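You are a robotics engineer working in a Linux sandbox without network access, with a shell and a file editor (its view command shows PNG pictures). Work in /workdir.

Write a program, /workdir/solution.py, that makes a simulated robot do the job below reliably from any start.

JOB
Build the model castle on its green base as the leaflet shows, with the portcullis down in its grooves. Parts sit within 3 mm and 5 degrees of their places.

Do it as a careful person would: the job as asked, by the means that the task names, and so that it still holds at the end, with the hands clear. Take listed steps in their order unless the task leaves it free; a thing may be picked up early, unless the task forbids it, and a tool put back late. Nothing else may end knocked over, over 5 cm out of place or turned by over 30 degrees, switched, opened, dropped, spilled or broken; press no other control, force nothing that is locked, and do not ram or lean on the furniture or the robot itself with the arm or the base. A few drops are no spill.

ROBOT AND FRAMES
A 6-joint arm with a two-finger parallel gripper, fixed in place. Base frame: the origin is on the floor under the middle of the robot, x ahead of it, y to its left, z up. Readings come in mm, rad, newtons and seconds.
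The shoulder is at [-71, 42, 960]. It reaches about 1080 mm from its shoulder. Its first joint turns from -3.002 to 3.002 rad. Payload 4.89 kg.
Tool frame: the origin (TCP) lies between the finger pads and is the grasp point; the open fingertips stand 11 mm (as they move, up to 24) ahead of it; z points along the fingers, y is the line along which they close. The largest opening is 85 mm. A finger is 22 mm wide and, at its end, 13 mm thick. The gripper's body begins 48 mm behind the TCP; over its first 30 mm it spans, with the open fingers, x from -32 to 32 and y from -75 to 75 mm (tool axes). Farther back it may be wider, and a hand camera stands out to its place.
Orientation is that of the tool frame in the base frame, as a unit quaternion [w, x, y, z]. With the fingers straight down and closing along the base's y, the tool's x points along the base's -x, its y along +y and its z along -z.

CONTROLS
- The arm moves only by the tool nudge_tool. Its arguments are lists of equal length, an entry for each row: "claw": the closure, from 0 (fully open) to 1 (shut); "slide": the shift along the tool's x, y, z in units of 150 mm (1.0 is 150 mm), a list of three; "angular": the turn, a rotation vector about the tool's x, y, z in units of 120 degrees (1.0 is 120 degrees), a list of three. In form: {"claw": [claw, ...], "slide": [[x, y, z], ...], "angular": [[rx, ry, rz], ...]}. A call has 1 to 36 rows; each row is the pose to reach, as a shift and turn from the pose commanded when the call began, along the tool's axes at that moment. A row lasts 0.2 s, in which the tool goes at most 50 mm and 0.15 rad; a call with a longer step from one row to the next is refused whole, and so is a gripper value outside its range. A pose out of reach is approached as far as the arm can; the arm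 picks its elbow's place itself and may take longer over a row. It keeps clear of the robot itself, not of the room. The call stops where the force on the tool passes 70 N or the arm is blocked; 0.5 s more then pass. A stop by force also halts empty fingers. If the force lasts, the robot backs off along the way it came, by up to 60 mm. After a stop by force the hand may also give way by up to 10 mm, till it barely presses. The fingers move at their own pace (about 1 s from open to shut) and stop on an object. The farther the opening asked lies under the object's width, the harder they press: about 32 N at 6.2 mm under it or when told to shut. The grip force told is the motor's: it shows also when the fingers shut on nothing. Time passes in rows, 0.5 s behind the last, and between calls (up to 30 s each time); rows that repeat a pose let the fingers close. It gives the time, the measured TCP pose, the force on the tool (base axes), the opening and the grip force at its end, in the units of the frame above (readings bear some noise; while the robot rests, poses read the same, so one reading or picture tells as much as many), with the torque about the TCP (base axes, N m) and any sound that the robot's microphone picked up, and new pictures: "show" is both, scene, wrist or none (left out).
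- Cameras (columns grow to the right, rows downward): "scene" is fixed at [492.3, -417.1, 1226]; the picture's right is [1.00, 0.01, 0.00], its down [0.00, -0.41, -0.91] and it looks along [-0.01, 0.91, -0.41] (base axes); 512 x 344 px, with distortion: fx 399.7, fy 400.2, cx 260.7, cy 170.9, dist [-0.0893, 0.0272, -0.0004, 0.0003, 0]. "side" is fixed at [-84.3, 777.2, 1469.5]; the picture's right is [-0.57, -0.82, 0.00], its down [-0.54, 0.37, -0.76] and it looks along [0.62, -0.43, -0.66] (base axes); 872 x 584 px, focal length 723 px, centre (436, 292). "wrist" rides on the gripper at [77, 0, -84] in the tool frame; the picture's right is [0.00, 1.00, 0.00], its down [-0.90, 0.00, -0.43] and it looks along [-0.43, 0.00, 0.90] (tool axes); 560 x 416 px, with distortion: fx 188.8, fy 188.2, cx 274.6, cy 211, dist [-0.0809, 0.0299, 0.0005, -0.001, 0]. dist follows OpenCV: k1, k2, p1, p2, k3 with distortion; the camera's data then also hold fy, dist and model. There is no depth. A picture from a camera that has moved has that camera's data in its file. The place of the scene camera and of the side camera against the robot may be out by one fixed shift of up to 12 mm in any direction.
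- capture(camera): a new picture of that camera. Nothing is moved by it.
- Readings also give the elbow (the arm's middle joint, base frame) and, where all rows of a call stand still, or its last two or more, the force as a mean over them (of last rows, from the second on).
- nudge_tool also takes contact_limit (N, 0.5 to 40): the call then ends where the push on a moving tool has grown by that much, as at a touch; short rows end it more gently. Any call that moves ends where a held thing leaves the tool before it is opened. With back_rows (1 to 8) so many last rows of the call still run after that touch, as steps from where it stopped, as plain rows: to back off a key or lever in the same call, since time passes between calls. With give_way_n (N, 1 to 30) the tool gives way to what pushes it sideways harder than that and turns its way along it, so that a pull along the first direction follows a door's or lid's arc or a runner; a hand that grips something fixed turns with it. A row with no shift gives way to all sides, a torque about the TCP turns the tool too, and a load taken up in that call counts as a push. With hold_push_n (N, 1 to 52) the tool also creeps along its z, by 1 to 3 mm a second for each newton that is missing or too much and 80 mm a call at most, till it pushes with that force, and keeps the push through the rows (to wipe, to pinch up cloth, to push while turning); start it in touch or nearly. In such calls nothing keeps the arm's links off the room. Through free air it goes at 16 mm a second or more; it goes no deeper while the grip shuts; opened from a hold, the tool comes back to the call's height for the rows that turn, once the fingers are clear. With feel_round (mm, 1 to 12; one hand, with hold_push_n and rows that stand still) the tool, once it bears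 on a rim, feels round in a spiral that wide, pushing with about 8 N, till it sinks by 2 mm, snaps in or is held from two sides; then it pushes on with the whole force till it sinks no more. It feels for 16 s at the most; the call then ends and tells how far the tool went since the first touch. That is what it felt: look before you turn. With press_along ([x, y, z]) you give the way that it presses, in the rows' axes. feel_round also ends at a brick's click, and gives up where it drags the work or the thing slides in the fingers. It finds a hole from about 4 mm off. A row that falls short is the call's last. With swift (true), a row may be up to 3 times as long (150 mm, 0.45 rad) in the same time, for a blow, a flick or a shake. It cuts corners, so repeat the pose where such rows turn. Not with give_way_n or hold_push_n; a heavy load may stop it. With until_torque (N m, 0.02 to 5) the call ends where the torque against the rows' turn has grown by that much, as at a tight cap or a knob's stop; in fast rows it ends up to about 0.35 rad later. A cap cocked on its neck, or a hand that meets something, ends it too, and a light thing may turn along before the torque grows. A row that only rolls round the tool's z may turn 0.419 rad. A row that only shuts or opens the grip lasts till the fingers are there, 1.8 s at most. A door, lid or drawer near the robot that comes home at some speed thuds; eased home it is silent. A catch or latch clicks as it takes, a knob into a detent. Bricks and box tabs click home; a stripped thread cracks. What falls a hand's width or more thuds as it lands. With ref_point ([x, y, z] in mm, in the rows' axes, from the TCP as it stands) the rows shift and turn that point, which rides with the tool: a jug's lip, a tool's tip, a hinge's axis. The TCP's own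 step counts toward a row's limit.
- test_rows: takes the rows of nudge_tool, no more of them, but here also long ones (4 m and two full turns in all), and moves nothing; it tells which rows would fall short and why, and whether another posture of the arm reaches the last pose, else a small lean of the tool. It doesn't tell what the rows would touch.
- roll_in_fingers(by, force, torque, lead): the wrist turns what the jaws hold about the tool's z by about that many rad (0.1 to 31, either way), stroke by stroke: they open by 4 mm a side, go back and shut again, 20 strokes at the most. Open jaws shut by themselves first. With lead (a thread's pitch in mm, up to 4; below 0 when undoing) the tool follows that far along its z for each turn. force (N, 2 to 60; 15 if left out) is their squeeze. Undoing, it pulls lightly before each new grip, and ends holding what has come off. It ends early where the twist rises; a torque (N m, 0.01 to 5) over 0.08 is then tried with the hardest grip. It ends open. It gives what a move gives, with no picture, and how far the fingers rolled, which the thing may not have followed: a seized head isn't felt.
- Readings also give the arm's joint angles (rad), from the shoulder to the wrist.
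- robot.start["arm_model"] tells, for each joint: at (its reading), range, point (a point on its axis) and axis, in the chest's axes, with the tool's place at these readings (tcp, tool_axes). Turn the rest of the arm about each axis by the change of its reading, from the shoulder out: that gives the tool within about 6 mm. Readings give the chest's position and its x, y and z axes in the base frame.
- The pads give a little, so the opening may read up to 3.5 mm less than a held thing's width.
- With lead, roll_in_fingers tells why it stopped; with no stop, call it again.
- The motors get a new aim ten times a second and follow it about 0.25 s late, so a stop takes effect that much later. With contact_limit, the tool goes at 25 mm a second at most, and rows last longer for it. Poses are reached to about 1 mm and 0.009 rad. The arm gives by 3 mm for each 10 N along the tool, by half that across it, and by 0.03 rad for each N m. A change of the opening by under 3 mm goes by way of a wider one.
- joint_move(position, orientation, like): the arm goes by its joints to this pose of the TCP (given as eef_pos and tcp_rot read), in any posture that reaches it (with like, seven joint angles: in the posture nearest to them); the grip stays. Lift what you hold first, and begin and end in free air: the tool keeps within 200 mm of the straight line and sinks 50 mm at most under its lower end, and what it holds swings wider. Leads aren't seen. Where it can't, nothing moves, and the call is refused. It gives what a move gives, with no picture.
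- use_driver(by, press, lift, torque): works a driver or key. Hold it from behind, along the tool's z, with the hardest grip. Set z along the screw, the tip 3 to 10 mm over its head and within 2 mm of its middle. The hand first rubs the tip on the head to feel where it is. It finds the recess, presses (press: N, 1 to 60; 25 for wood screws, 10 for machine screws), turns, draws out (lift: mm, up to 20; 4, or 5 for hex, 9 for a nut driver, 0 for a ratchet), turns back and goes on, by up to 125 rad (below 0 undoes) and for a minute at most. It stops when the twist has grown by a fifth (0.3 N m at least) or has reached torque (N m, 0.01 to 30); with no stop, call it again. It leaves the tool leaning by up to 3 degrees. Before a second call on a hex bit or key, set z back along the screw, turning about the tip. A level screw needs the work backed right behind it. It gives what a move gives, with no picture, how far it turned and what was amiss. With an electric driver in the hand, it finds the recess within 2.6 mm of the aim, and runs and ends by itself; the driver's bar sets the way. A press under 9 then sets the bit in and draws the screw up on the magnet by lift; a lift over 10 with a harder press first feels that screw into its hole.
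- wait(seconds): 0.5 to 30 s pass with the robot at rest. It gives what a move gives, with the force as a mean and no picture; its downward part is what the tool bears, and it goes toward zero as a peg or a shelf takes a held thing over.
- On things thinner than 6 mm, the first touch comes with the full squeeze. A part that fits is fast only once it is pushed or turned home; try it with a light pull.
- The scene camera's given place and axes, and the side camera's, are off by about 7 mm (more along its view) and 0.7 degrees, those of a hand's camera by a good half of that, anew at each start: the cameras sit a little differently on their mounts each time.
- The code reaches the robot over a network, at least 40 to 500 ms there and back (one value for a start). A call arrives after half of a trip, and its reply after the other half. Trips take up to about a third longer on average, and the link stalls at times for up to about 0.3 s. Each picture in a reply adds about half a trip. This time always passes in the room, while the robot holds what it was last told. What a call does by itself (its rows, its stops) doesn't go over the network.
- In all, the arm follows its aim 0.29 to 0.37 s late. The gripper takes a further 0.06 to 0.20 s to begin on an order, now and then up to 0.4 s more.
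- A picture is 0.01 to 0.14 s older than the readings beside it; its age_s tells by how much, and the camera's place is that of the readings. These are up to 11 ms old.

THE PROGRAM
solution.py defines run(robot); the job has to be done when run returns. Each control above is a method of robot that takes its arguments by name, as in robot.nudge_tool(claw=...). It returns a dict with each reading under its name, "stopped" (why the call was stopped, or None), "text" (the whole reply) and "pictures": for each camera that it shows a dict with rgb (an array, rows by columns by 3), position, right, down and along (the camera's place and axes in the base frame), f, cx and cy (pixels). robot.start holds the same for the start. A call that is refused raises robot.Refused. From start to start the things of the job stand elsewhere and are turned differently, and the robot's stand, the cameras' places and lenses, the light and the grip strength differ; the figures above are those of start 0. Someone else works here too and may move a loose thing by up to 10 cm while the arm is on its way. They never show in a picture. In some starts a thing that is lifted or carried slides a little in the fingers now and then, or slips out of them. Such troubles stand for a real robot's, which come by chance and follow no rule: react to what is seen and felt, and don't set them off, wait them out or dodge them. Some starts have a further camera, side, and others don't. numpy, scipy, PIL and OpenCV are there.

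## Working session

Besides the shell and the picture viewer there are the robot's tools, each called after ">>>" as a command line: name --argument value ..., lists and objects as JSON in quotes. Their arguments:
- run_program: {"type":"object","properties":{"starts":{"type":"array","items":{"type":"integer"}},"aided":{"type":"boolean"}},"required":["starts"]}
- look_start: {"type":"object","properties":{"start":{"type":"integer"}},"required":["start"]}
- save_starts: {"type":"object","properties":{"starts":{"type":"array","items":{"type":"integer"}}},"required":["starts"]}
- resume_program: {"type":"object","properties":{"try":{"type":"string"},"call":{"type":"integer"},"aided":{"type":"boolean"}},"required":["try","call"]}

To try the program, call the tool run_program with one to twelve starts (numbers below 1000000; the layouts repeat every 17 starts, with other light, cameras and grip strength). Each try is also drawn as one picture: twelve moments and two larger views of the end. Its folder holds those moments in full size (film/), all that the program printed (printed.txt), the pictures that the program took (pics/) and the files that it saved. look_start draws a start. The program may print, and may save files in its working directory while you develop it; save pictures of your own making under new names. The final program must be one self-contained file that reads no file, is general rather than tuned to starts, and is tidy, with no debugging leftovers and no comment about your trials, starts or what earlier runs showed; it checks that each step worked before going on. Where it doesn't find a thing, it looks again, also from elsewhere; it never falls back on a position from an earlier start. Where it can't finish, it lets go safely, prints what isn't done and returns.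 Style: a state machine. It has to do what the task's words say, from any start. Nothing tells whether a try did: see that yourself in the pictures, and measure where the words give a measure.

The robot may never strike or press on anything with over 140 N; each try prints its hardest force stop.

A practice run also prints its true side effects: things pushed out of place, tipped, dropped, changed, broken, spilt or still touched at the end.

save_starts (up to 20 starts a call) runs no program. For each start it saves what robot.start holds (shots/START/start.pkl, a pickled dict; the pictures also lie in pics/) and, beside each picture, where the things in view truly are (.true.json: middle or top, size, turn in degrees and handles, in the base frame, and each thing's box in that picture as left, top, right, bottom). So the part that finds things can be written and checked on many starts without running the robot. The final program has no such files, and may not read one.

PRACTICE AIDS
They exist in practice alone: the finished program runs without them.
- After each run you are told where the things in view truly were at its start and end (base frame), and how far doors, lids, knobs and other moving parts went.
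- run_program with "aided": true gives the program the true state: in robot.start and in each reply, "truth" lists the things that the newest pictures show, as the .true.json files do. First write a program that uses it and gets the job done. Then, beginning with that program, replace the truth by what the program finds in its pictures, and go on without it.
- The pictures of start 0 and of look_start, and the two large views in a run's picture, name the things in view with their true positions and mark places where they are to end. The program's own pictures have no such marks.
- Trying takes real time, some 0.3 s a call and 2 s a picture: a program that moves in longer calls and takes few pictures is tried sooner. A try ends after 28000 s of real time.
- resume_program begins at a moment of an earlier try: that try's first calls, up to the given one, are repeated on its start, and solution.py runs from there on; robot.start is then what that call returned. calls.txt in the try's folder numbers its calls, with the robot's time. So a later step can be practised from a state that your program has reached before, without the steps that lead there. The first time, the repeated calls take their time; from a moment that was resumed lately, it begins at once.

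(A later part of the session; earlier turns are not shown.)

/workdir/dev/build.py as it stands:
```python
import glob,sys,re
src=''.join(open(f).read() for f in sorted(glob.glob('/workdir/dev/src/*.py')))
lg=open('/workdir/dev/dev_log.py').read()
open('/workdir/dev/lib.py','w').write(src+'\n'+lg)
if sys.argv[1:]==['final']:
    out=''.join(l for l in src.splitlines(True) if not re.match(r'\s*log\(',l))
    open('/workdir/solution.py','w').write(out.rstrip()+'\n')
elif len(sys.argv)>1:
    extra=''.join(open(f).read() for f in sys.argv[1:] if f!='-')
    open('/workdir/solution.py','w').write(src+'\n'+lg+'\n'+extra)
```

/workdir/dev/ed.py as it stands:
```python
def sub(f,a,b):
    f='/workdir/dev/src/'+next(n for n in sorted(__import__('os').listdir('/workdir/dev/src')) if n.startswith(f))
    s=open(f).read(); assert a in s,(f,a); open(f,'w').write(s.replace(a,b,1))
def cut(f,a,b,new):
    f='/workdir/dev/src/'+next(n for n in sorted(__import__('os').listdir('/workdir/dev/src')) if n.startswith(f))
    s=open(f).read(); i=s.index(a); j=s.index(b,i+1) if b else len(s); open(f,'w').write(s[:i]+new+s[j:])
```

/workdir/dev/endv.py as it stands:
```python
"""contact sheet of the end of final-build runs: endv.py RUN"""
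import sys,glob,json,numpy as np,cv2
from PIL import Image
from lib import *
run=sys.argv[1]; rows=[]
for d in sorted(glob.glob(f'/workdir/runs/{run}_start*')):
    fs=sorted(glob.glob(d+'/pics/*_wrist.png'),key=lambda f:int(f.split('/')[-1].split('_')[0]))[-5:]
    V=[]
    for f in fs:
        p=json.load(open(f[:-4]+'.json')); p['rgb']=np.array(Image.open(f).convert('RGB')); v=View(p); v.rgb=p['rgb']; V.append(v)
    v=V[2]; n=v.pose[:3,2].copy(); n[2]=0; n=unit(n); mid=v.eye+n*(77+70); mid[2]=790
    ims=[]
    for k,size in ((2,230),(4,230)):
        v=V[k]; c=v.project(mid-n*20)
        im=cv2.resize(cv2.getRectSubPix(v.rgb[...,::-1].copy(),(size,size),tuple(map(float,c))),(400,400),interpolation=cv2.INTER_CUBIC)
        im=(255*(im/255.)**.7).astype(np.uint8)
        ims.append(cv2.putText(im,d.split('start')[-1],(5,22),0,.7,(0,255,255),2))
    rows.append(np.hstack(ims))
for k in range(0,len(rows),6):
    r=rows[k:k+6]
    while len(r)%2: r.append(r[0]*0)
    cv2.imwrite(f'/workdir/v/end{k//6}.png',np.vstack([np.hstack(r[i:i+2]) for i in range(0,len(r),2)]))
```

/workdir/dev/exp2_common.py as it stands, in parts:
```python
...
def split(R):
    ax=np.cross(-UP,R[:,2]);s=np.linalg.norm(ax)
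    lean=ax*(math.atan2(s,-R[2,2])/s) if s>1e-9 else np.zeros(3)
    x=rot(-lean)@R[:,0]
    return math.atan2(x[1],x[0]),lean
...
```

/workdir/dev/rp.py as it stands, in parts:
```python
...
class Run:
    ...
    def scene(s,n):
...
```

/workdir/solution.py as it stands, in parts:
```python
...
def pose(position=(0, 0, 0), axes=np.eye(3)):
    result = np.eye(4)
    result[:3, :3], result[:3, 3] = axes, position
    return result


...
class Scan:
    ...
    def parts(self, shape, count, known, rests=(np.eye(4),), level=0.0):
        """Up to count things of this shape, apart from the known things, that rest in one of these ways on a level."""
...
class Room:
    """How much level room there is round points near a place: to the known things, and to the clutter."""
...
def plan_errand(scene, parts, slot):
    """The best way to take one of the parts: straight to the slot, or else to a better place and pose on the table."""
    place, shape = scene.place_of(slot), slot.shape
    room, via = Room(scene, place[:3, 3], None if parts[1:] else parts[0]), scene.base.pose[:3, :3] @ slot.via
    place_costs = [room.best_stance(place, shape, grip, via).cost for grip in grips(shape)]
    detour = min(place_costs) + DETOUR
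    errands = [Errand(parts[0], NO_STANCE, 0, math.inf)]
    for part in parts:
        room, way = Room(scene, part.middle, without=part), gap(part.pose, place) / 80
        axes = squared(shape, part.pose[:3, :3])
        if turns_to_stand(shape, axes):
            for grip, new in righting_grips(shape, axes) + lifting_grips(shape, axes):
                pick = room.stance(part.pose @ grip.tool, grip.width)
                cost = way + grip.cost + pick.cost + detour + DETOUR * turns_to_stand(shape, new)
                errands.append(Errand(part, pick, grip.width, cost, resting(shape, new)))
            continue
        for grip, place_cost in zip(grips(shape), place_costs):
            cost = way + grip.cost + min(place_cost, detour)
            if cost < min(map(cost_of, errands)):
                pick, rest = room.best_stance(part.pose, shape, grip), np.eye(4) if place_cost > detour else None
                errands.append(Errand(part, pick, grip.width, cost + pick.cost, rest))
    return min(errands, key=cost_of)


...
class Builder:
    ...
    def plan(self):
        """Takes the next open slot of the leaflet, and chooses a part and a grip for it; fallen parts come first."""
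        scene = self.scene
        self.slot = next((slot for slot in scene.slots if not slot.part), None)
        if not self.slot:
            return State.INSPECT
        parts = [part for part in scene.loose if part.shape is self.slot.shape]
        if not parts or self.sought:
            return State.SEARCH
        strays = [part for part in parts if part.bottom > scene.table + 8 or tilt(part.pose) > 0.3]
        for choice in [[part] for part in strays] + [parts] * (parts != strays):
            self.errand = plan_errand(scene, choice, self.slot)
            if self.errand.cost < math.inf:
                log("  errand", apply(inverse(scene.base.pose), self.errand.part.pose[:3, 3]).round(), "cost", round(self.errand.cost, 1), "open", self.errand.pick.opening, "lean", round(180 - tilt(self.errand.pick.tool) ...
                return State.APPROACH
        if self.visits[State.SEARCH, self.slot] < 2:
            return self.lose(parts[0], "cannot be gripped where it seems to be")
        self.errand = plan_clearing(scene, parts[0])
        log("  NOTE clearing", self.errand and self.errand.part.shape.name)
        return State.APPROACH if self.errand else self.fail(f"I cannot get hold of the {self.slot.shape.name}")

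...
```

```bash
cd /workdir/dev; python3 - <<'E'
from ed import *
sub('70','''[[part] for part in strays] + [parts] * (parts != strays):''','''[[part] for part in strays] + [parts]:''')
sub('65','''    room, via = Room(scene, place[:3, 3], None if parts[1:] else parts[0]), scene.base.pose[:3, :3] @ slot.via
''','''    room = Room(scene, place[:3, 3], without=parts[0] if len(parts) == 1 else None)
    via = scene.base.pose[:3, :3] @ slot.via
''')
E
python3 build.py final; awk 'length>120{print FILENAME": "FNR": "length}' ../solution.py; grep -n " log(\|traceback\|pickle\|open(" ../solution.py; python3 -m py_compile ../solution.py && echo compiled
python3 - <<'E'
import ast,re,builtins
s=open('/workdir/solution.py').read(); t=ast.parse(s)
names=set();used=set()
for n in ast.walk(t):
    if isinstance(n,(ast.FunctionDef,ast.ClassDef)): names.add(n.name)
    if isinstance(n,ast.Name): (names if isinstance(n.ctx,ast.Store) else used).add(n.id)
    if isinstance(n,ast.arg): names.add(n.arg)
    if isinstance(n,ast.ExceptHandler) and n.name: names.add(n.name)
    if isinstance(n,ast.Attribute) and isinstance(n.ctx,ast.Store): names.add(n.attr)
    if isinstance(n,ast.alias): names.add(n.name.split('.')[-1] if not n.asname else n.asname)
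print('once',[n for n in names if len(re.findall(r'\b'+n+r'\b',s))<2]); print('undefined',used-names-set(dir(builtins)))
E
sed -n '/def find_in_holder/,/def find_standing/p;/    def plan(self)/,/def lose/p;/^def plan_set_down/,/^def plan_way/p' ../solution.py; cp ../solution.py solution_031.py; rm -rf src_031; cp -r src src_031
```

```text
compiled
once ['grasp', 'plan', 'give_up', 'approach', 'locate', 'survey', 'release', 'inspect']
undefined set()
    def find_in_holder(self, scan):
        """Looks for the holder with the portcullis in it: upright in its middle, unless it clearly stands otherwise."""
        known = self.others(self.holder)
        for both in scan.parts(PORTCULLIS_IN_HOLDER, 1, known):
            holder, part = Thing(HOLDER, both.pose), Thing(PORTCULLIS, shifted(both.pose, UP * HOLDER_FLOOR))
            views, others, loose = best_views(part, scan.views), [holder, *known], Thing(PORTCULLIS, part.pose)
            starts = [part.pose @ pose((x, 0, 0), rotation([lean, 0, 0]))
                      for x, lean in product((0, -7, 7), (0, -0.13, 0.13))]
            gain = best_fit(loose, starts, views, others, freedom=IN_HOLDER, frame=both.pose[:3, :3])
            gain -= fit(part, views, others, np.zeros(6), widths=NARROW)
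            part = loose if gain > 0.1 else part
            if support(Thing(PORTCULLIS, part.pose), views, others) > SURE:
                self.fixed = [thing for thing in self.fixed if thing is not self.holder] + [holder]
                self.holder = holder
                self.loose.append(part)

    def find_standing(self, scan):
def plan_set_down(scene, load, rest, urgent):
    """The stance and the place for putting the held part down, resting so: on a free spot, if urgent a near one."""
    part, grip = load.part, load.grip
    below = np.r_[part.middle[:2], scene.table]
    spots = [below] if urgent and sample(scene.table_top, scene.chart.cells(below)) else []
    hand = np.vstack([hand_skin(round(grip.width)), hand_skin(min(FULL_OPENING, round(grip.width + 22)))])
    spare = max(0, 2.0 - apply(rest @ grip.tool, hand)[:, 2].min())
    onward, choices = righting_grips(part.shape, rest[:3, :3]), [(NO_STANCE, rest)]
    for spot in [*spots, *free_spots(scene, part, 4 if urgent else 8)]:
        room = Room(scene, spot)
        for turn in np.arange(-180, 180, 15) * DEG:
            place = upright(*spot, heading(part.pose @ inverse(rest)) + turn) @ rest
            stance = room.stance(shifted(place @ grip.tool, UP * spare), grip.width)
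            free = room.around(apply(place, part.shape.skin) + 3 * UP).min()
            if free > 2.5 and stance.cost < math.inf:
                effort = (np.linalg.norm(spot - below) + 60 * abs(turn)) * (0.2 if urgent else 0.003)
                next_costs = (g.cost + room.stance(place @ g.tool, g.width).cost for g, _ in onward[:12])
                effort += next(filter(math.isfinite, next_costs), 99 * bool(onward))
                choices.append((Stance(stance.tool, stance.opening, stance.cost + 60 / min(free, 30) + effort), place))
    return min(choices, key=lambda choice: choice[0].cost)


def plan_way(scene, start, goal, body, floor, margin, inland=0.0):
    def plan(self):
        """Takes the next open slot of the leaflet, and chooses a part and a grip for it; fallen parts come first."""
        scene = self.scene
        self.slot = next((slot for slot in scene.slots if not slot.part), None)
        if not self.slot:
            return State.INSPECT
        parts = [part for part in scene.loose if part.shape is self.slot.shape]
        if not parts or self.sought:
            return State.SEARCH
        strays = [part for part in parts if part.bottom > scene.table + 8 or tilt(part.pose) > 0.3]
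        for choice in [[part] for part in strays] + [parts]:
            self.errand = plan_errand(scene, choice, self.slot)
            if self.errand.cost < math.inf:
                return State.APPROACH
        if self.visits[State.SEARCH, self.slot] < 2:
            return self.lose(parts[0], "cannot be gripped where it seems to be")
        self.errand = plan_clearing(scene, parts[0])
        return State.APPROACH if self.errand else self.fail(f"I cannot get hold of the {self.slot.shape.name}")

    def lose(self, part, news):
```

>>> run_program --starts '[300,301,302,303,304,305,306,307,308,309,310,311]'

```text
start 300: the program ran to its end; ended at 1240 s after 566 calls; force stops 0; side effects: none; picture: runs/031_start300/film.png
truly, at the start (base frame, mm): castle base middle [484.0, 286.0, 752.0], turned -45.0 degrees; tall tower drum middle [373.0, 633.0, 768.0], turned -155.0 degrees; tall tower drum middle [500.0, 599.0, 768.0], turned 4.0 degrees; tall tower drum middle [888.0, 290.0, 768.0], turned -58.0 degrees; tall tower drum middle [796.0, 257.0, 768.0], turned -64.0 degrees; short tower drum middle [315.0, 354.0, 757.0], turned -125.0 degrees; red cone roof middle [553.0, 546.0, 761.0], turned -89.0 degrees; round battlement middle [250.0, 402.0, 749.0], turned 52.0 degrees; short castle wall middle [308.0, 506.0, 761.0], turned 60.0 degrees; gate pier middle [618.0, 432.0, 767.0], turned 32.0 degrees; short tower drum middle [766.0, 174.0, 757.0], turned -25.0 degrees; red cone roof middle [704.0, 242.0, 761.0], turned -24.0 degrees; round battlement middle [604.0, 45.0, 749.0], turned -36.0 degrees; short castle wall middle [673.0, 137.0, 761.0], turned 0.0 degrees; gate pier middle [574.0, 385.0, 767.0], turned 101.0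 degrees; long castle wall middle [731.0, 405.0, 761.0], turned 130.0 degrees
truly, at the end (base frame, mm): castle base middle [484.0, 286.0, 752.0], turned -45.0 degrees; tall tower drum middle [382.0, 304.0, 786.0], turned 176.0 degrees; tall tower drum middle [467.0, 389.0, 786.0], turned -12.0 degrees; tall tower drum middle [502.0, 184.0, 786.0], turned -72.0 degrees; tall tower drum middle [587.0, 269.0, 786.0], turned -17.0 degrees; short tower drum middle [467.0, 389.0, 825.0], turned -93.0 degrees; red cone roof middle [467.0, 389.0, 857.0], turned -90.0 degrees; round battlement middle [382.0, 304.0, 817.0], turned 0.0 degrees; short castle wall middle [424.0, 347.0, 779.0], turned 45.0 degrees; gate pier middle [413.0, 273.0, 785.0], turned 135.0 degrees; short tower drum middle [587.0, 269.0, 825.0], turned -10.0 degrees; red cone roof middle [587.0, 269.0, 857.0], turned -28.0 degrees; round battlement middle [502.0, 184.0, 817.0], turned -90.0 degrees; short castle wall middle [544.0, 226.0, 779.0], turned 45.0 degrees; gate pier middle [470.0, 216.0, 785.0], turned -45.0 degrees; long castle wall middle [527.0, 329.0, 779.0], turned 135.0 degrees
103 s: the keep is gone from its place.
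The castle is built.

start 301: the program ran to its end; ended at 1203 s after 552 calls; force stops 0; side effects: none; picture: runs/031_start301/film.png
truly, at the start (base frame, mm): castle base middle [512.0, 471.0, 752.0], turned -45.0 degrees; tall tower drum middle [453.0, 854.0, 768.0], turned 142.0 degrees; tall tower drum middle [417.0, 793.0, 768.0], turned 118.0 degrees; tall tower drum middle [715.0, 410.0, 768.0], turned -50.0 degrees; tall tower drum middle [853.0, 461.0, 768.0], turned 5.0 degrees; short tower drum middle [500.0, 715.0, 757.0], turned -173.0 degrees; red cone roof middle [558.0, 632.0, 761.0], turned 88.0 degrees; round battlement middle [448.0, 661.0, 749.0], turned 47.0 degrees; short castle wall middle [315.0, 639.0, 761.0], turned 77.0 degrees; gate pier middle [524.0, 829.0, 767.0], turned -121.0 degrees; short tower drum middle [770.0, 321.0, 757.0], turned -58.0 degrees; red cone roof middle [782.0, 542.0, 761.0], turned 134.0 degrees; round battlement middle [692.0, 267.0, 749.0], turned 114.0 degrees; short castle wall middle [615.0, 320.0, 761.0], turned -38.0 degrees; gate pier middle [569.0, 275.0, 767.0], turned -12.0 degrees; long castle wall middle [608.0, 713.0, 761.0], turned 118.0 degrees
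truly, at the end (base frame, mm): castle base middle [512.0, 471.0, 752.0], turned -45.0 degrees; tall tower drum middle [530.0, 369.0, 786.0], turned 159.0 degrees; tall tower drum middle [494.0, 574.0, 786.0], turned 101.0 degrees; tall tower drum middle [615.0, 454.0, 786.0], turned -48.0 degrees; tall tower drum middle [409.0, 488.0, 786.0], turned 35.0 degrees; short tower drum middle [493.0, 573.0, 825.0], turned -173.0 degrees; red cone roof middle [494.0, 573.0, 857.0], turned 135.0 degrees; round battlement middle [410.0, 489.0, 817.0], turned -45.0 degrees; short castle wall middle [452.0, 531.0, 779.0], turned 45.0 degrees; gate pier middle [498.0, 400.0, 785.0], turned -45.0 degrees; short tower drum middle [614.0, 454.0, 825.0], turned -43.0 degrees; red cone roof middle [614.0, 454.0, 857.0], turned 139.0 degrees; round battlement middle [530.0, 369.0, 817.0], turned 45.0 degrees; short castle wall middle [572.0, 411.0, 779.0], turned -135.0 degrees; gate pier middle [441.0, 457.0, 785.0], turned 135.0 degrees; long castle wall middle [555.0, 514.0, 779.0], turned 135.0 degrees
252 s: the cone roof is gone from its place.
The castle is built.

start 302: the program ran to its end; ended at 1453 s after 654 calls; force stops 0; side effects: none; picture: runs/031_start302/film.png
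truly, at the start (base frame, mm): castle base middle [540.0, 66.0, 752.0], turned -94.0 degrees; tall tower drum middle [701.0, 388.0, 768.0], turned 166.0 degrees; tall tower drum middle [748.0, 308.0, 768.0], turned -115.0 degrees; tall tower drum middle [884.0, -214.0, 768.0], turned 14.0 degrees; tall tower drum middle [656.0, -134.0, 768.0], turned -117.0 degrees; short tower drum middle [661.0, 314.0, 757.0], turned 10.0 degrees; red cone roof middle [630.0, 251.0, 761.0], turned -92.0 degrees; round battlement middle [456.0, 284.0, 749.0], turned 60.0 degrees; short castle wall middle [543.0, 301.0, 761.0], turned -175.0 degrees; gate pier middle [777.0, 427.0, 767.0], turned 144.0 degrees; short tower drum middle [568.0, -221.0, 757.0], turned 35.0 degrees; red cone roof middle [552.0, -150.0, 761.0], turned 145.0 degrees; round battlement middle [467.0, -94.0, 749.0], turned -1.0 degrees; short castle wall middle [557.0, -87.0, 761.0], turned -12.0 degrees; gate pier middle [645.0, -200.0, 767.0], turned -179.0 degrees; long castle wall middle [773.0, 165.0, 761.0], turned -86.0 degrees
truly, at the end (base frame, mm): castle base middle [540.0, 66.0, 752.0], turned -94.0 degrees; tall tower drum middle [486.0, 156.0, 786.0], turned 165.0 degrees; tall tower drum middle [605.0, 147.0, 786.0], turned -129.0 degrees; tall tower drum middle [474.0, -14.0, 786.0], turned 0.0 degrees; tall tower drum middle [594.0, -22.0, 786.0], turned -87.0 degrees; short tower drum middle [605.0, 146.0, 825.0], turned -35.0 degrees; red cone roof middle [605.0, 146.0, 857.0], turned -108.0 degrees; round battlement middle [485.0, 155.0, 817.0], turned 86.0 degrees; short castle wall middle [545.0, 151.0, 779.0], turned 176.0 degrees; gate pier middle [482.0, 111.0, 785.0],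 turned 86.0 degrees; short tower drum middle [594.0, -22.0, 825.0], turned 50.0 degrees; red cone roof middle [594.0, -22.0, 857.0], turned 161.0 degrees; round battlement middle [474.0, -14.0, 817.0], turned -4.0 degrees; short castle wall middle [534.0, -18.0, 779.0], turned -4.0 degrees; gate pier middle [477.0, 31.0, 785.0], turned -94.0 degrees; long castle wall middle [600.0, 62.0, 779.0], turned -94.0 degrees
108 s: the keep is gone from its place.
737 s: the gate pier has slid in the fingers.
The castle is built.

start 303: the program ran to its end; ended at 1214 s after 565 calls; force stops 0; side effects: none; picture: runs/031_start303/film.png
truly, at the start (base frame, mm): castle base middle [489.0, 437.0, 752.0], turned -43.0 degrees; tall tower drum middle [496.0, 737.0, 768.0], turned -161.0 degrees; tall tower drum middle [308.0, 488.0, 768.0], turned -3.0 degrees; tall tower drum middle [922.0, 492.0, 768.0], turned -82.0 degrees; tall tower drum middle [817.0, 408.0, 768.0], turned -156.0 degrees; short tower drum middle [487.0, 645.0, 757.0], turned 100.0 degrees; red cone roof middle [363.0, 821.0, 761.0], turned -24.0 degrees; round battlement middle [243.0, 537.0, 749.0], turned 167.0 degrees; short castle wall middle [313.0, 613.0, 761.0], turned 24.0 degrees; gate pier middle [393.0, 725.0, 767.0], turned -139.0 degrees; short tower drum middle [652.0, 350.0, 757.0], turned 24.0 degrees; red cone roof middle [714.0, 401.0, 761.0], turned -105.0 degrees; round battlement middle [554.0, 269.0, 749.0], turned -95.0 degrees; short castle wall middle [655.0, 203.0, 761.0], turned 76.0 degrees; gate pier middle [660.0, 485.0, 767.0], turned -31.0 degrees; long castle wall middle [608.0, 640.0, 761.0], turned -48.0 degrees
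truly, at the end (base frame, mm): castle base middle [489.0, 437.0, 752.0], turned -43.0 degrees; tall tower drum middle [386.0, 452.0, 786.0], turned -162.0 degrees; tall tower drum middle [469.0, 540.0, 786.0], turned -2.0 degrees; tall tower drum middle [510.0, 335.0, 786.0], turned -143.0 degrees; tall tower drum middle [593.0, 423.0, 786.0], turned -142.0 degrees; short tower drum middle [469.0, 540.0, 825.0], turned 101.0 degrees; red cone roof middle [593.0, 423.0, 857.0], turned -55.0 degrees; round battlement middle [386.0, 453.0, 817.0], turned 2.0 degrees; short castle wall middle [427.0, 496.0, 779.0], turned 47.0 degrees; gate pier middle [477.0, 366.0, 785.0], turned -44.0 degrees; short tower drum middle [592.0, 423.0, 825.0], turned 39.0 degrees; red cone roof middle [469.0, 539.0, 857.0], turned -75.0 degrees; round battlement middle [510.0, 335.0, 817.0], turned -133.0 degrees; short castle wall middle [551.0, 379.0, 779.0], turned 46.0 degrees; gate pier middle [419.0, 421.0, 785.0], turned 136.0 degrees; long castle wall middle [531.0, 481.0, 779.0], turned -43.0 degrees
The castle is built.

start 304: the program ran to its end; ended at 1333 s after 615 calls; force stops 0; side effects: none; picture: runs/031_start304/film.png
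truly, at the start (base frame, mm): castle base middle [414.0, 428.0, 752.0], turned -45.0 degrees; tall tower drum middle [367.0, 775.0, 768.0], turned 125.0 degrees; tall tower drum middle [326.0, 602.0, 768.0], turned -48.0 degrees; tall tower drum middle [523.0, 313.0, 768.0], turned -148.0 degrees; tall tower drum middle [685.0, 365.0, 768.0], turned 163.0 degrees; short tower drum middle [294.0, 849.0, 757.0], turned -40.0 degrees; red cone roof middle [399.0, 644.0, 761.0], turned 149.0 degrees; round battlement middle [194.0, 569.0, 749.0], turned -138.0 degrees; short castle wall middle [249.0, 635.0, 761.0], turned 29.0 degrees; gate pier middle [223.0, 512.0, 767.0], turned 28.0 degrees; short tower drum middle [620.0, 417.0, 757.0], turned -88.0 degrees; red cone roof middle [588.0, 354.0, 761.0], turned -138.0 degrees; round battlement middle [533.0, 183.0, 749.0], turned 21.0 degrees; short castle wall middle [617.0, 257.0, 761.0], turned 26.0 degrees; gate pier middle [829.0, 469.0, 767.0], turned 105.0 degrees; long castle wall middle [670.0, 475.0, 761.0], turned -56.0 degrees
truly, at the end (base frame, mm): castle base middle [414.0, 428.0, 752.0], turned -45.0 degrees; tall tower drum middle [311.0, 445.0, 786.0], turned 109.0 degrees; tall tower drum middle [396.0, 531.0, 786.0], turned -63.0 degrees; tall tower drum middle [516.0, 410.0, 786.0], turned -133.0 degrees; tall tower drum middle [431.0, 325.0, 786.0], turned 180.0 degrees; short tower drum middle [516.0, 410.0, 825.0], turned -71.0 degrees; red cone roof middle [396.0, 530.0, 857.0], turned 150.0 degrees; round battlement middle [311.0, 445.0, 817.0], turned -90.0 degrees; short castle wall middle [353.0, 488.0, 779.0], turned 45.0 degrees; gate pier middle [342.0, 413.0, 785.0], turned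 135.0 degrees; short tower drum middle [396.0, 530.0, 825.0], turned -73.0 degrees; red cone roof middle [515.0, 411.0, 857.0], turned -120.0 degrees; round battlement middle [431.0, 325.0, 817.0], turned -45.0 degrees; short castle wall middle [473.0, 368.0, 779.0], turned 45.0 degrees; gate pier middle [399.0, 357.0, 785.0], turned -44.0 degrees; long castle wall middle [456.0, 471.0, 779.0], turned -44.0 degrees
752 s: the lintel is not as it was seen.
The castle is built.

start 305: the program ran to its end; ended at 1299 s after 605 calls; force stops 0; side effects: none; picture: runs/031_start305/film.png
truly, at the start (base frame, mm): castle base middle [473.0, 493.0, 752.0], turned -47.0 degrees; tall tower drum middle [250.0, 616.0, 768.0], turned 53.0 degrees; tall tower drum middle [403.0, 796.0, 768.0], turned 114.0 degrees; tall tower drum middle [738.0, 563.0, 768.0], turned 14.0 degrees; tall tower drum middle [849.0, 491.0, 768.0], turned -63.0 degrees; short tower drum middle [536.0, 792.0, 757.0], turned -150.0 degrees; red cone roof middle [407.0, 664.0, 761.0], turned 147.0 degrees; round battlement middle [468.0, 731.0, 749.0], turned -115.0 degrees; short castle wall middle [370.0, 708.0, 761.0], turned -146.0 degrees; gate pier middle [314.0, 576.0, 767.0], turned 148.0 degrees; short tower drum middle [781.0, 394.0, 757.0], turned 9.0 degrees; red cone roof middle [702.0, 426.0, 761.0], turned 83.0 degrees; round battlement middle [593.0, 249.0, 749.0], turned -13.0 degrees; short castle wall middle [676.0, 313.0, 761.0], turned 33.0 degrees; gate pier middle [549.0, 330.0, 767.0], turned 68.0 degrees; long castle wall middle [594.0, 695.0, 761.0], turned 117.0 degrees
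truly, at the end (base frame, mm): castle base middle [473.0, 493.0, 752.0], turned -47.0 degrees; tall tower drum middle [371.0, 515.0, 786.0], turned -22.0 degrees; tall tower drum middle [460.0, 596.0, 786.0], turned 99.0 degrees; tall tower drum middle [575.0, 472.0, 786.0], turned -18.0 degrees; tall tower drum middle [487.0, 390.0, 786.0], turned -62.0 degrees; short tower drum middle [460.0, 597.0, 825.0], turned -163.0 degrees; red cone roof middle [461.0, 596.0, 857.0], turned 118.0 degrees; round battlement middle [372.0, 515.0, 817.0], turned -92.0 degrees; short castle wall middle [416.0, 556.0, 779.0], turned -137.0 degrees; gate pier middle [457.0, 423.0, 785.0], turned -47.0 degrees; short tower drum middle [576.0, 472.0, 825.0], turned 26.0 degrees; red cone roof middle [576.0, 473.0, 857.0], turned 85.0 degrees; round battlement middle [487.0, 391.0, 817.0], turned -93.0 degrees; short castle wall middle [532.0, 431.0, 779.0], turned 43.0 degrees; gate pier middle [402.0, 482.0, 785.0], turned 133.0 degrees; long castle wall middle [518.0, 534.0, 779.0], turned 133.0 degrees
The castle is built.

start 306: the program ran to its end; ended at 1128 s after 532 calls; force stops 0; side effects: none; picture: runs/031_start306/film.png
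truly, at the start (base frame, mm): castle base middle [484.0, 357.0, 752.0], turned -45.0 degrees; tall tower drum middle [426.0, 617.0, 768.0], turned 33.0 degrees; tall tower drum middle [485.0, 646.0, 768.0], turned 38.0 degrees; tall tower drum middle [748.0, 376.0, 768.0], turned -28.0 degrees; tall tower drum middle [865.0, 380.0, 768.0], turned -141.0 degrees; short tower drum middle [393.0, 702.0, 757.0], turned 90.0 degrees; red cone roof middle [427.0, 527.0, 761.0], turned 54.0 degrees; round battlement middle [258.0, 478.0, 749.0], turned 45.0 degrees; short castle wall middle [361.0, 564.0, 761.0], turned -163.0 degrees; gate pier middle [510.0, 573.0, 767.0], turned 31.0 degrees; short tower drum middle [740.0, 274.0, 757.0], turned -39.0 degrees; red cone roof middle [681.0, 330.0, 761.0], turned -146.0 degrees; round battlement middle [565.0, 198.0, 749.0], turned -162.0 degrees; short castle wall middle [693.0, 190.0, 761.0], turned 54.0 degrees; gate pier middle [662.0, 240.0, 767.0], turned -34.0 degrees; long castle wall middle [600.0, 588.0, 761.0], turned 138.0 degrees
truly, at the end (base frame, mm): castle base middle [484.0, 357.0, 752.0], turned -45.0 degrees; tall tower drum middle [467.0, 460.0, 786.0], turned 17.0 degrees; tall tower drum middle [382.0, 375.0, 786.0], turned 22.0 degrees; tall tower drum middle [587.0, 340.0, 786.0], turned -27.0 degrees; tall tower drum middle [502.0, 255.0, 786.0], turned -155.0 degrees; short tower drum middle [467.0, 460.0, 825.0], turned 61.0 degrees; red cone roof middle [467.0, 460.0, 857.0], turned 102.0 degrees; round battlement middle [382.0, 375.0, 817.0], turned 0.0 degrees; short castle wall middle [424.0, 417.0, 779.0], turned -135.0 degrees; gate pier middle [413.0, 343.0, 785.0], turned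 135.0 degrees; short tower drum middle [587.0, 340.0, 825.0], turned -39.0 degrees; red cone roof middle [587.0, 341.0, 857.0], turned -88.0 degrees; round battlement middle [502.0, 255.0, 817.0], turned 179.0 degrees; short castle wall middle [544.0, 297.0, 779.0], turned -135.0 degrees; gate pier middle [471.0, 287.0, 785.0], turned -45.0 degrees; long castle wall middle [527.0, 400.0, 779.0], turned 135.0 degrees
The castle is built.

start 307: the program ran to its end; ended at 1227 s after 578 calls; force stops 0; side effects: none; picture: runs/031_start307/film.png
truly, at the start (base frame, mm): castle base middle [478.0, 425.0, 752.0], turned -45.0 degrees; tall tower drum middle [364.0, 682.0, 768.0], turned -68.0 degrees; tall tower drum middle [429.0, 605.0, 768.0], turned 176.0 degrees; tall tower drum middle [605.0, 321.0, 768.0], turned 144.0 degrees; tall tower drum middle [553.0, 266.0, 768.0], turned 173.0 degrees; short tower drum middle [466.0, 682.0, 757.0], turned 21.0 degrees; red cone roof middle [299.0, 495.0, 761.0], turned 107.0 degrees; round battlement middle [265.0, 586.0, 749.0], turned -99.0 degrees; short castle wall middle [334.0, 826.0, 761.0], turned 130.0 degrees; gate pier middle [509.0, 799.0, 767.0], turned -115.0 degrees; short tower drum middle [758.0, 385.0, 757.0], turned 38.0 degrees; red cone roof middle [714.0, 513.0, 761.0], turned -44.0 degrees; round battlement middle [599.0, 185.0, 749.0], turned -54.0 degrees; short castle wall middle [677.0, 257.0, 761.0], turned 36.0 degrees; gate pier middle [693.0, 418.0, 767.0], turned 43.0 degrees; long castle wall middle [587.0, 678.0, 761.0], turned -53.0 degrees
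truly, at the end (base frame, mm): castle base middle [478.0, 425.0, 752.0], turned -45.0 degrees; tall tower drum middle [375.0, 443.0, 786.0], turned -98.0 degrees; tall tower drum middle [460.0, 527.0, 786.0], turned 176.0 degrees; tall tower drum middle [580.0, 407.0, 786.0], turned 158.0 degrees; tall tower drum middle [496.0, 322.0, 786.0], turned -170.0 degrees; short tower drum middle [460.0, 527.0, 825.0], turned 20.0 degrees; red cone roof middle [461.0, 527.0, 857.0], turned 135.0 degrees; round battlement middle [375.0, 443.0, 817.0], turned -136.0 degrees; short castle wall middle [538.0, 364.0, 779.0], turned 45.0 degrees; gate pier middle [464.0, 354.0, 785.0], turned -46.0 degrees; short tower drum middle [580.0, 407.0, 825.0], turned 54.0 degrees; red cone roof middle [580.0, 408.0, 857.0], turned -45.0 degrees; round battlement middle [496.0, 322.0, 817.0], turned 45.0 degrees; short castle wall middle [417.0, 485.0, 779.0], turned 45.0 degrees; gate pier middle [407.0, 411.0, 785.0], turned 135.0 degrees; long castle wall middle [521.0, 467.0, 779.0], turned -45.0 degrees
The castle is built.

start 308: the program ran to its end; ended at 1346 s after 580 calls; force stops 0; side effects: none; picture: runs/031_start308/film.png
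truly, at the start (base frame, mm): castle base middle [514.0, 302.0, 752.0], turned -44.0 degrees; tall tower drum middle [452.0, 638.0, 768.0], turned 44.0 degrees; tall tower drum middle [591.0, 582.0, 768.0], turned -123.0 degrees; tall tower drum middle [799.0, 382.0, 768.0], turned -91.0 degrees; tall tower drum middle [847.0, 288.0, 768.0], turned 31.0 degrees; short tower drum middle [357.0, 380.0, 757.0], turned -142.0 degrees; red cone roof middle [505.0, 593.0, 761.0], turned 141.0 degrees; round battlement middle [278.0, 453.0, 749.0], turned -167.0 degrees; short castle wall middle [339.0, 522.0, 761.0], turned -129.0 degrees; gate pier middle [543.0, 694.0, 767.0], turned -170.0 degrees; short tower drum middle [639.0, 421.0, 757.0], turned 70.0 degrees; red cone roof middle [792.0, 225.0, 761.0], turned -121.0 degrees; round battlement middle [629.0, 168.0, 749.0], turned 84.0 degrees; short castle wall middle [654.0, 93.0, 761.0], turned 56.0 degrees; gate pier middle [961.0, 400.0, 767.0], turned 50.0 degrees; long castle wall middle [731.0, 476.0, 761.0], turned 129.0 degrees
truly, at the end (base frame, mm): castle base middle [514.0, 302.0, 752.0], turned -44.0 degrees; tall tower drum middle [411.0, 318.0, 786.0], turned 28.0 degrees; tall tower drum middle [494.0, 404.0, 786.0], turned -106.0 degrees; tall tower drum middle [616.0, 287.0, 786.0], turned -48.0 degrees; tall tower drum middle [533.0, 200.0, 786.0], turned 16.0 degrees; short tower drum middle [494.0, 404.0, 825.0], turned -112.0 degrees; red cone roof middle [494.0, 404.0, 857.0], turned 123.0 degrees; round battlement middle [411.0, 318.0, 817.0], turned -133.0 degrees; short castle wall middle [452.0, 361.0, 779.0], turned -134.0 degrees; gate pier middle [443.0, 287.0, 785.0],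 turned 134.0 degrees; short tower drum middle [616.0, 287.0, 825.0], turned 70.0 degrees; red cone roof middle [617.0, 288.0, 857.0], turned -119.0 degrees; round battlement middle [533.0, 200.0, 817.0], turned 24.0 degrees; short castle wall middle [575.0, 243.0, 779.0], turned 46.0 degrees; gate pier middle [501.0, 231.0, 785.0], turned -43.0 degrees; long castle wall middle [555.0, 346.0, 779.0], turned 136.0 degrees
155 s: the tall drum is gone from its place.
The castle is built.

start 309: the program ran to its end; ended at 1461 s after 628 calls; force stops 0; side effects: none; picture: runs/031_start309/film.png
truly, at the start (base frame, mm): castle base middle [440.0, 452.0, 752.0], turned -48.0 degrees; tall tower drum middle [359.0, 828.0, 768.0], turned -52.0 degrees; tall tower drum middle [434.0, 693.0, 768.0], turned 119.0 degrees; tall tower drum middle [668.0, 514.0, 768.0], turned -63.0 degrees; tall tower drum middle [742.0, 485.0, 768.0], turned -47.0 degrees; short tower drum middle [371.0, 629.0, 757.0], turned 160.0 degrees; red cone roof middle [448.0, 804.0, 761.0], turned 131.0 degrees; round battlement middle [198.0, 595.0, 749.0], turned -16.0 degrees; short castle wall middle [263.0, 685.0, 761.0], turned -141.0 degrees; gate pier middle [282.0, 532.0, 767.0], turned 111.0 degrees; short tower drum middle [774.0, 430.0, 757.0], turned -51.0 degrees; red cone roof middle [574.0, 548.0, 761.0], turned 50.0 degrees; round battlement middle [636.0, 365.0, 749.0], turned -114.0 degrees; short castle wall middle [600.0, 260.0, 761.0], turned -94.0 degrees; gate pier middle [559.0, 334.0, 767.0], turned 135.0 degrees; long castle wall middle [511.0, 640.0, 761.0], turned -166.0 degrees
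truly, at the end (base frame, mm): castle base middle [440.0, 452.0, 752.0], turned -48.0 degrees; tall tower drum middle [339.0, 476.0, 786.0], turned -66.0 degrees; tall tower drum middle [429.0, 555.0, 786.0], turned 104.0 degrees; tall tower drum middle [542.0, 428.0, 786.0], turned -66.0 degrees; tall tower drum middle [452.0, 349.0, 786.0], turned -2.0 degrees; short tower drum middle [429.0, 555.0, 825.0], turned 143.0 degrees; red cone roof middle [541.0, 428.0, 857.0], turned 101.0 degrees; round battlement middle [339.0, 476.0, 817.0], turned 131.0 degrees; short castle wall middle [497.0, 388.0, 779.0], turned -138.0 degrees; gate pier middle [369.0, 442.0, 785.0], turned 132.0 degrees; short tower drum middle [542.0, 428.0, 825.0], turned -52.0 degrees; red cone roof middle [429.0, 555.0, 857.0], turned 50.0 degrees; round battlement middle [452.0, 349.0, 817.0], turned 177.0 degrees; short castle wall middle [384.0, 516.0, 779.0], turned -139.0 degrees; gate pier middle [422.0, 382.0, 785.0], turned -48.0 degrees; long castle wall middle [486.0, 492.0, 779.0], turned -48.0 degrees
112 s: the tall drum is gone from its place.
723 s: the gate pier has slid in the fingers.
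The castle is built.

start 310: the program ran to its end; ended at 1316 s after 604 calls; force stops 0; side effects: none; picture: runs/031_start310/film.png
truly, at the start (base frame, mm): castle base middle [536.0, 361.0, 752.0], turned -46.0 degrees; tall tower drum middle [416.0, 696.0, 768.0], turned -53.0 degrees; tall tower drum middle [571.0, 517.0, 768.0], turned -133.0 degrees; tall tower drum middle [776.0, 447.0, 768.0], turned 118.0 degrees; tall tower drum middle [838.0, 348.0, 768.0], turned 144.0 degrees; short tower drum middle [306.0, 569.0, 757.0], turned -44.0 degrees; red cone roof middle [471.0, 577.0, 761.0], turned 169.0 degrees; round battlement middle [340.0, 474.0, 749.0], turned -127.0 degrees; short castle wall middle [505.0, 656.0, 761.0], turned 129.0 degrees; gate pier middle [401.0, 762.0, 767.0], turned 74.0 degrees; short tower drum middle [785.0, 317.0, 757.0], turned -45.0 degrees; red cone roof middle [730.0, 391.0, 761.0], turned -35.0 degrees; round battlement middle [615.0, 169.0, 749.0], turned 128.0 degrees; short castle wall middle [741.0, 204.0, 761.0], turned -139.0 degrees; gate pier middle [712.0, 298.0, 767.0], turned -9.0 degrees; long castle wall middle [615.0, 629.0, 761.0], turned 139.0 degrees
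truly, at the end (base frame, mm): castle base middle [536.0, 361.0, 752.0], turned -46.0 degrees; tall tower drum middle [434.0, 380.0, 786.0], turned -8.0 degrees; tall tower drum middle [520.0, 464.0, 786.0], turned -134.0 degrees; tall tower drum middle [639.0, 341.0, 786.0], turned 104.0 degrees; tall tower drum middle [552.0, 258.0, 786.0], turned 159.0 degrees; short tower drum middle [521.0, 464.0, 825.0], turned -135.0 degrees; red cone roof middle [521.0, 464.0, 857.0], turned 153.0 degrees; round battlement middle [434.0, 380.0, 817.0], turned 134.0 degrees; short castle wall middle [477.0, 422.0, 779.0], turned 44.0 degrees; gate pier middle [521.0, 290.0, 785.0], turned -46.0 degrees; short tower drum middle [639.0, 341.0, 825.0], turned -44.0 degrees; red cone roof middle [639.0, 341.0, 857.0], turned -19.0 degrees; round battlement middle [552.0, 258.0, 817.0], turned 89.0 degrees; short castle wall middle [595.0, 299.0, 779.0], turned -136.0 degrees; gate pier middle [465.0, 348.0, 785.0], turned 134.0 degrees; long castle wall middle [579.0, 402.0, 779.0], turned 134.0 degrees
586 s: the gate pier has slid in the fingers.
598 s: the gate pier has slid in the fingers.
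1181 s: the turret has slid in the fingers.
1193 s: the turret has slid in the fingers.
The castle is built.

start 311: the program ran to its end; ended at 1372 s after 646 calls; force stops 0; side effects: none; picture: runs/031_start311/film.png
truly, at the start (base frame, mm): castle base middle [414.0, 428.0, 752.0], turned -45.0 degrees; tall tower drum middle [332.0, 623.0, 768.0], turned -169.0 degrees; tall tower drum middle [451.0, 595.0, 768.0], turned -146.0 degrees; tall tower drum middle [677.0, 461.0, 768.0], turned 155.0 degrees; tall tower drum middle [727.0, 375.0, 768.0], turned -40.0 degrees; short tower drum middle [336.0, 832.0, 757.0], turned -31.0 degrees; red cone roof middle [163.0, 568.0, 761.0], turned -39.0 degrees; round battlement middle [224.0, 501.0, 749.0], turned 81.0 degrees; short castle wall middle [234.0, 613.0, 761.0], turned -15.0 degrees; gate pier middle [329.0, 719.0, 767.0], turned -165.0 degrees; short tower drum middle [794.0, 443.0, 757.0], turned -101.0 degrees; red cone roof middle [460.0, 244.0, 761.0], turned 61.0 degrees; round battlement middle [528.0, 198.0, 749.0], turned -15.0 degrees; short castle wall middle [650.0, 365.0, 761.0], turned 111.0 degrees; gate pier middle [574.0, 286.0, 767.0], turned 21.0 degrees; long castle wall middle [537.0, 657.0, 761.0], turned 122.0 degrees
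truly, at the end (base frame, mm): castle base middle [414.0, 428.0, 752.0], turned -45.0 degrees; tall tower drum middle [311.0, 446.0, 786.0], turned 175.0 degrees; tall tower drum middle [396.0, 530.0, 786.0], turned -146.0 degrees; tall tower drum middle [516.0, 411.0, 786.0], turned 156.0 degrees; tall tower drum middle [431.0, 325.0, 786.0], turned -26.0 degrees; short tower drum middle [396.0, 530.0, 825.0], turned 0.0 degrees; red cone roof middle [396.0, 530.0, 857.0], turned 31.0 degrees; round battlement middle [311.0, 446.0, 817.0], turned -180.0 degrees; short castle wall middle [353.0, 488.0, 779.0], turned 45.0 degrees; gate pier middle [400.0, 357.0, 785.0], turned -46.0 degrees; short tower drum middle [516.0, 411.0, 825.0], turned -41.0 degrees; red cone roof middle [515.0, 411.0, 857.0], turned 105.0 degrees; round battlement middle [432.0, 325.0, 817.0], turned 47.0 degrees; short castle wall middle [474.0, 368.0, 779.0], turned -135.0 degrees; gate pier middle [343.0, 414.0, 785.0], turned 135.0 degrees; long castle wall middle [456.0, 470.0, 779.0], turned -44.0 degrees
426 s: the short wall has slid in the fingers.
615 s: the gate pier has slid in the fingers.
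630 s: the gate pier has slid in the fingers.
The castle is built.
```

```bash
cd /workdir/dev; cmp ../solution.py solution_031.py && echo same; python3 endv.py 031; ls /workdir/runs | tail -15; ls /workdir/runs/031_start308 /workdir/runs/031_start308/pics | head -150; wc -l ../solution.py src/*
```

```text
same
030_start254
030_start255
030_start256
031_start300
031_start301
031_start302
031_start303
031_start304
031_start305
031_start306
031_start307
031_start308
031_start309
031_start310
031_start311
/workdir/runs/031_start308:
calls.txt
film
film.png
pics
printed.txt
solution.py

/workdir/runs/031_start308/pics:
000_scene.json
000_scene.png
000_side.json
000_side.png
000_wrist.json
000_wrist.png
001_scene.json
001_scene.png
002_side.json
002_side.png
004_wrist.json
004_wrist.png
005_wrist.json
005_wrist.png
007_wrist.json
007_wrist.png
008_wrist.json
008_wrist.png
010_wrist.json
010_wrist.png
011_wrist.json
011_wrist.png
012_wrist.json
012_wrist.png
014_wrist.json
014_wrist.png
015_wrist.json
015_wrist.png
017_wrist.json
017_wrist.png
018_wrist.json
018_wrist.png
019_wrist.json
019_wrist.png
020_wrist.json
020_wrist.png
022_wrist.json
022_wrist.png
023_wrist.json
023_wrist.png
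024_wrist.json
024_wrist.png
025_wrist.json
025_wrist.png
027_wrist.json
027_wrist.png
030_wrist.json
030_wrist.png
031_wrist.json
031_wrist.png
032_wrist.json
032_wrist.png
033_wrist.json
033_wrist.png
035_wrist.json
035_wrist.png
036_wrist.json
036_wrist.png
037_wrist.json
037_wrist.png
038_wrist.json
038_wrist.png
040_wrist.json
040_wrist.png
041_wrist.json
041_wrist.png
044_wrist.json
044_wrist.png
047_wrist.json
047_wrist.png
051_wrist.json
051_wrist.png
052_wrist.json
052_wrist.png
055_wrist.json
055_wrist.png
058_wrist.json
058_wrist.png
065_wrist.json
065_wrist.png
066_wrist.json
066_wrist.png
067_wrist.json
067_wrist.png
070_wrist.json
070_wrist.png
071_wrist.json
071_wrist.png
073_wrist.json
073_wrist.png
074_wrist.json
074_wrist.png
075_wrist.json
075_wrist.png
076_wrist.json
076_wrist.png
080_wrist.json
080_wrist.png
083_wrist.json
083_wrist.png
084_wrist.json
084_wrist.png
087_wrist.json
087_wrist.png
092_wrist.json
092_wrist.png
104_wrist.json
104_wrist.png
105_wrist.json
105_wrist.png
106_wrist.json
106_wrist.png
111_wrist.json
111_wrist.png
115_wrist.json
115_wrist.png
116_wrist.json
116_wrist.png
119_wrist.json
119_wrist.png
122_wrist.json
122_wrist.png
131_wrist.json
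131_wrist.png
132_wrist.json
132_wrist.png
133_wrist.json
133_wrist.png
138_wrist.json
138_wrist.png
143_wrist.json
143_wrist.png
144_wrist.json
144_wrist.png
147_wrist.json
147_wrist.png
152_wrist.json
152_wrist.png
158_wrist.json
158_wrist.png
159_wrist.json
  2163 ../solution.py
    93 src/00_head.py
   141 src/10_shapes.py
   123 src/20_kit.py
   177 src/30_view.py
   109 src/35_chart.py
   141 src/40_arm.py
   161 src/45_hand.py
    76 src/50_base.py
   263 src/55_find.py
   190 src/60_scene.py
   299 src/65_plan.py
   418 src/70_job.py
  4354 total
```

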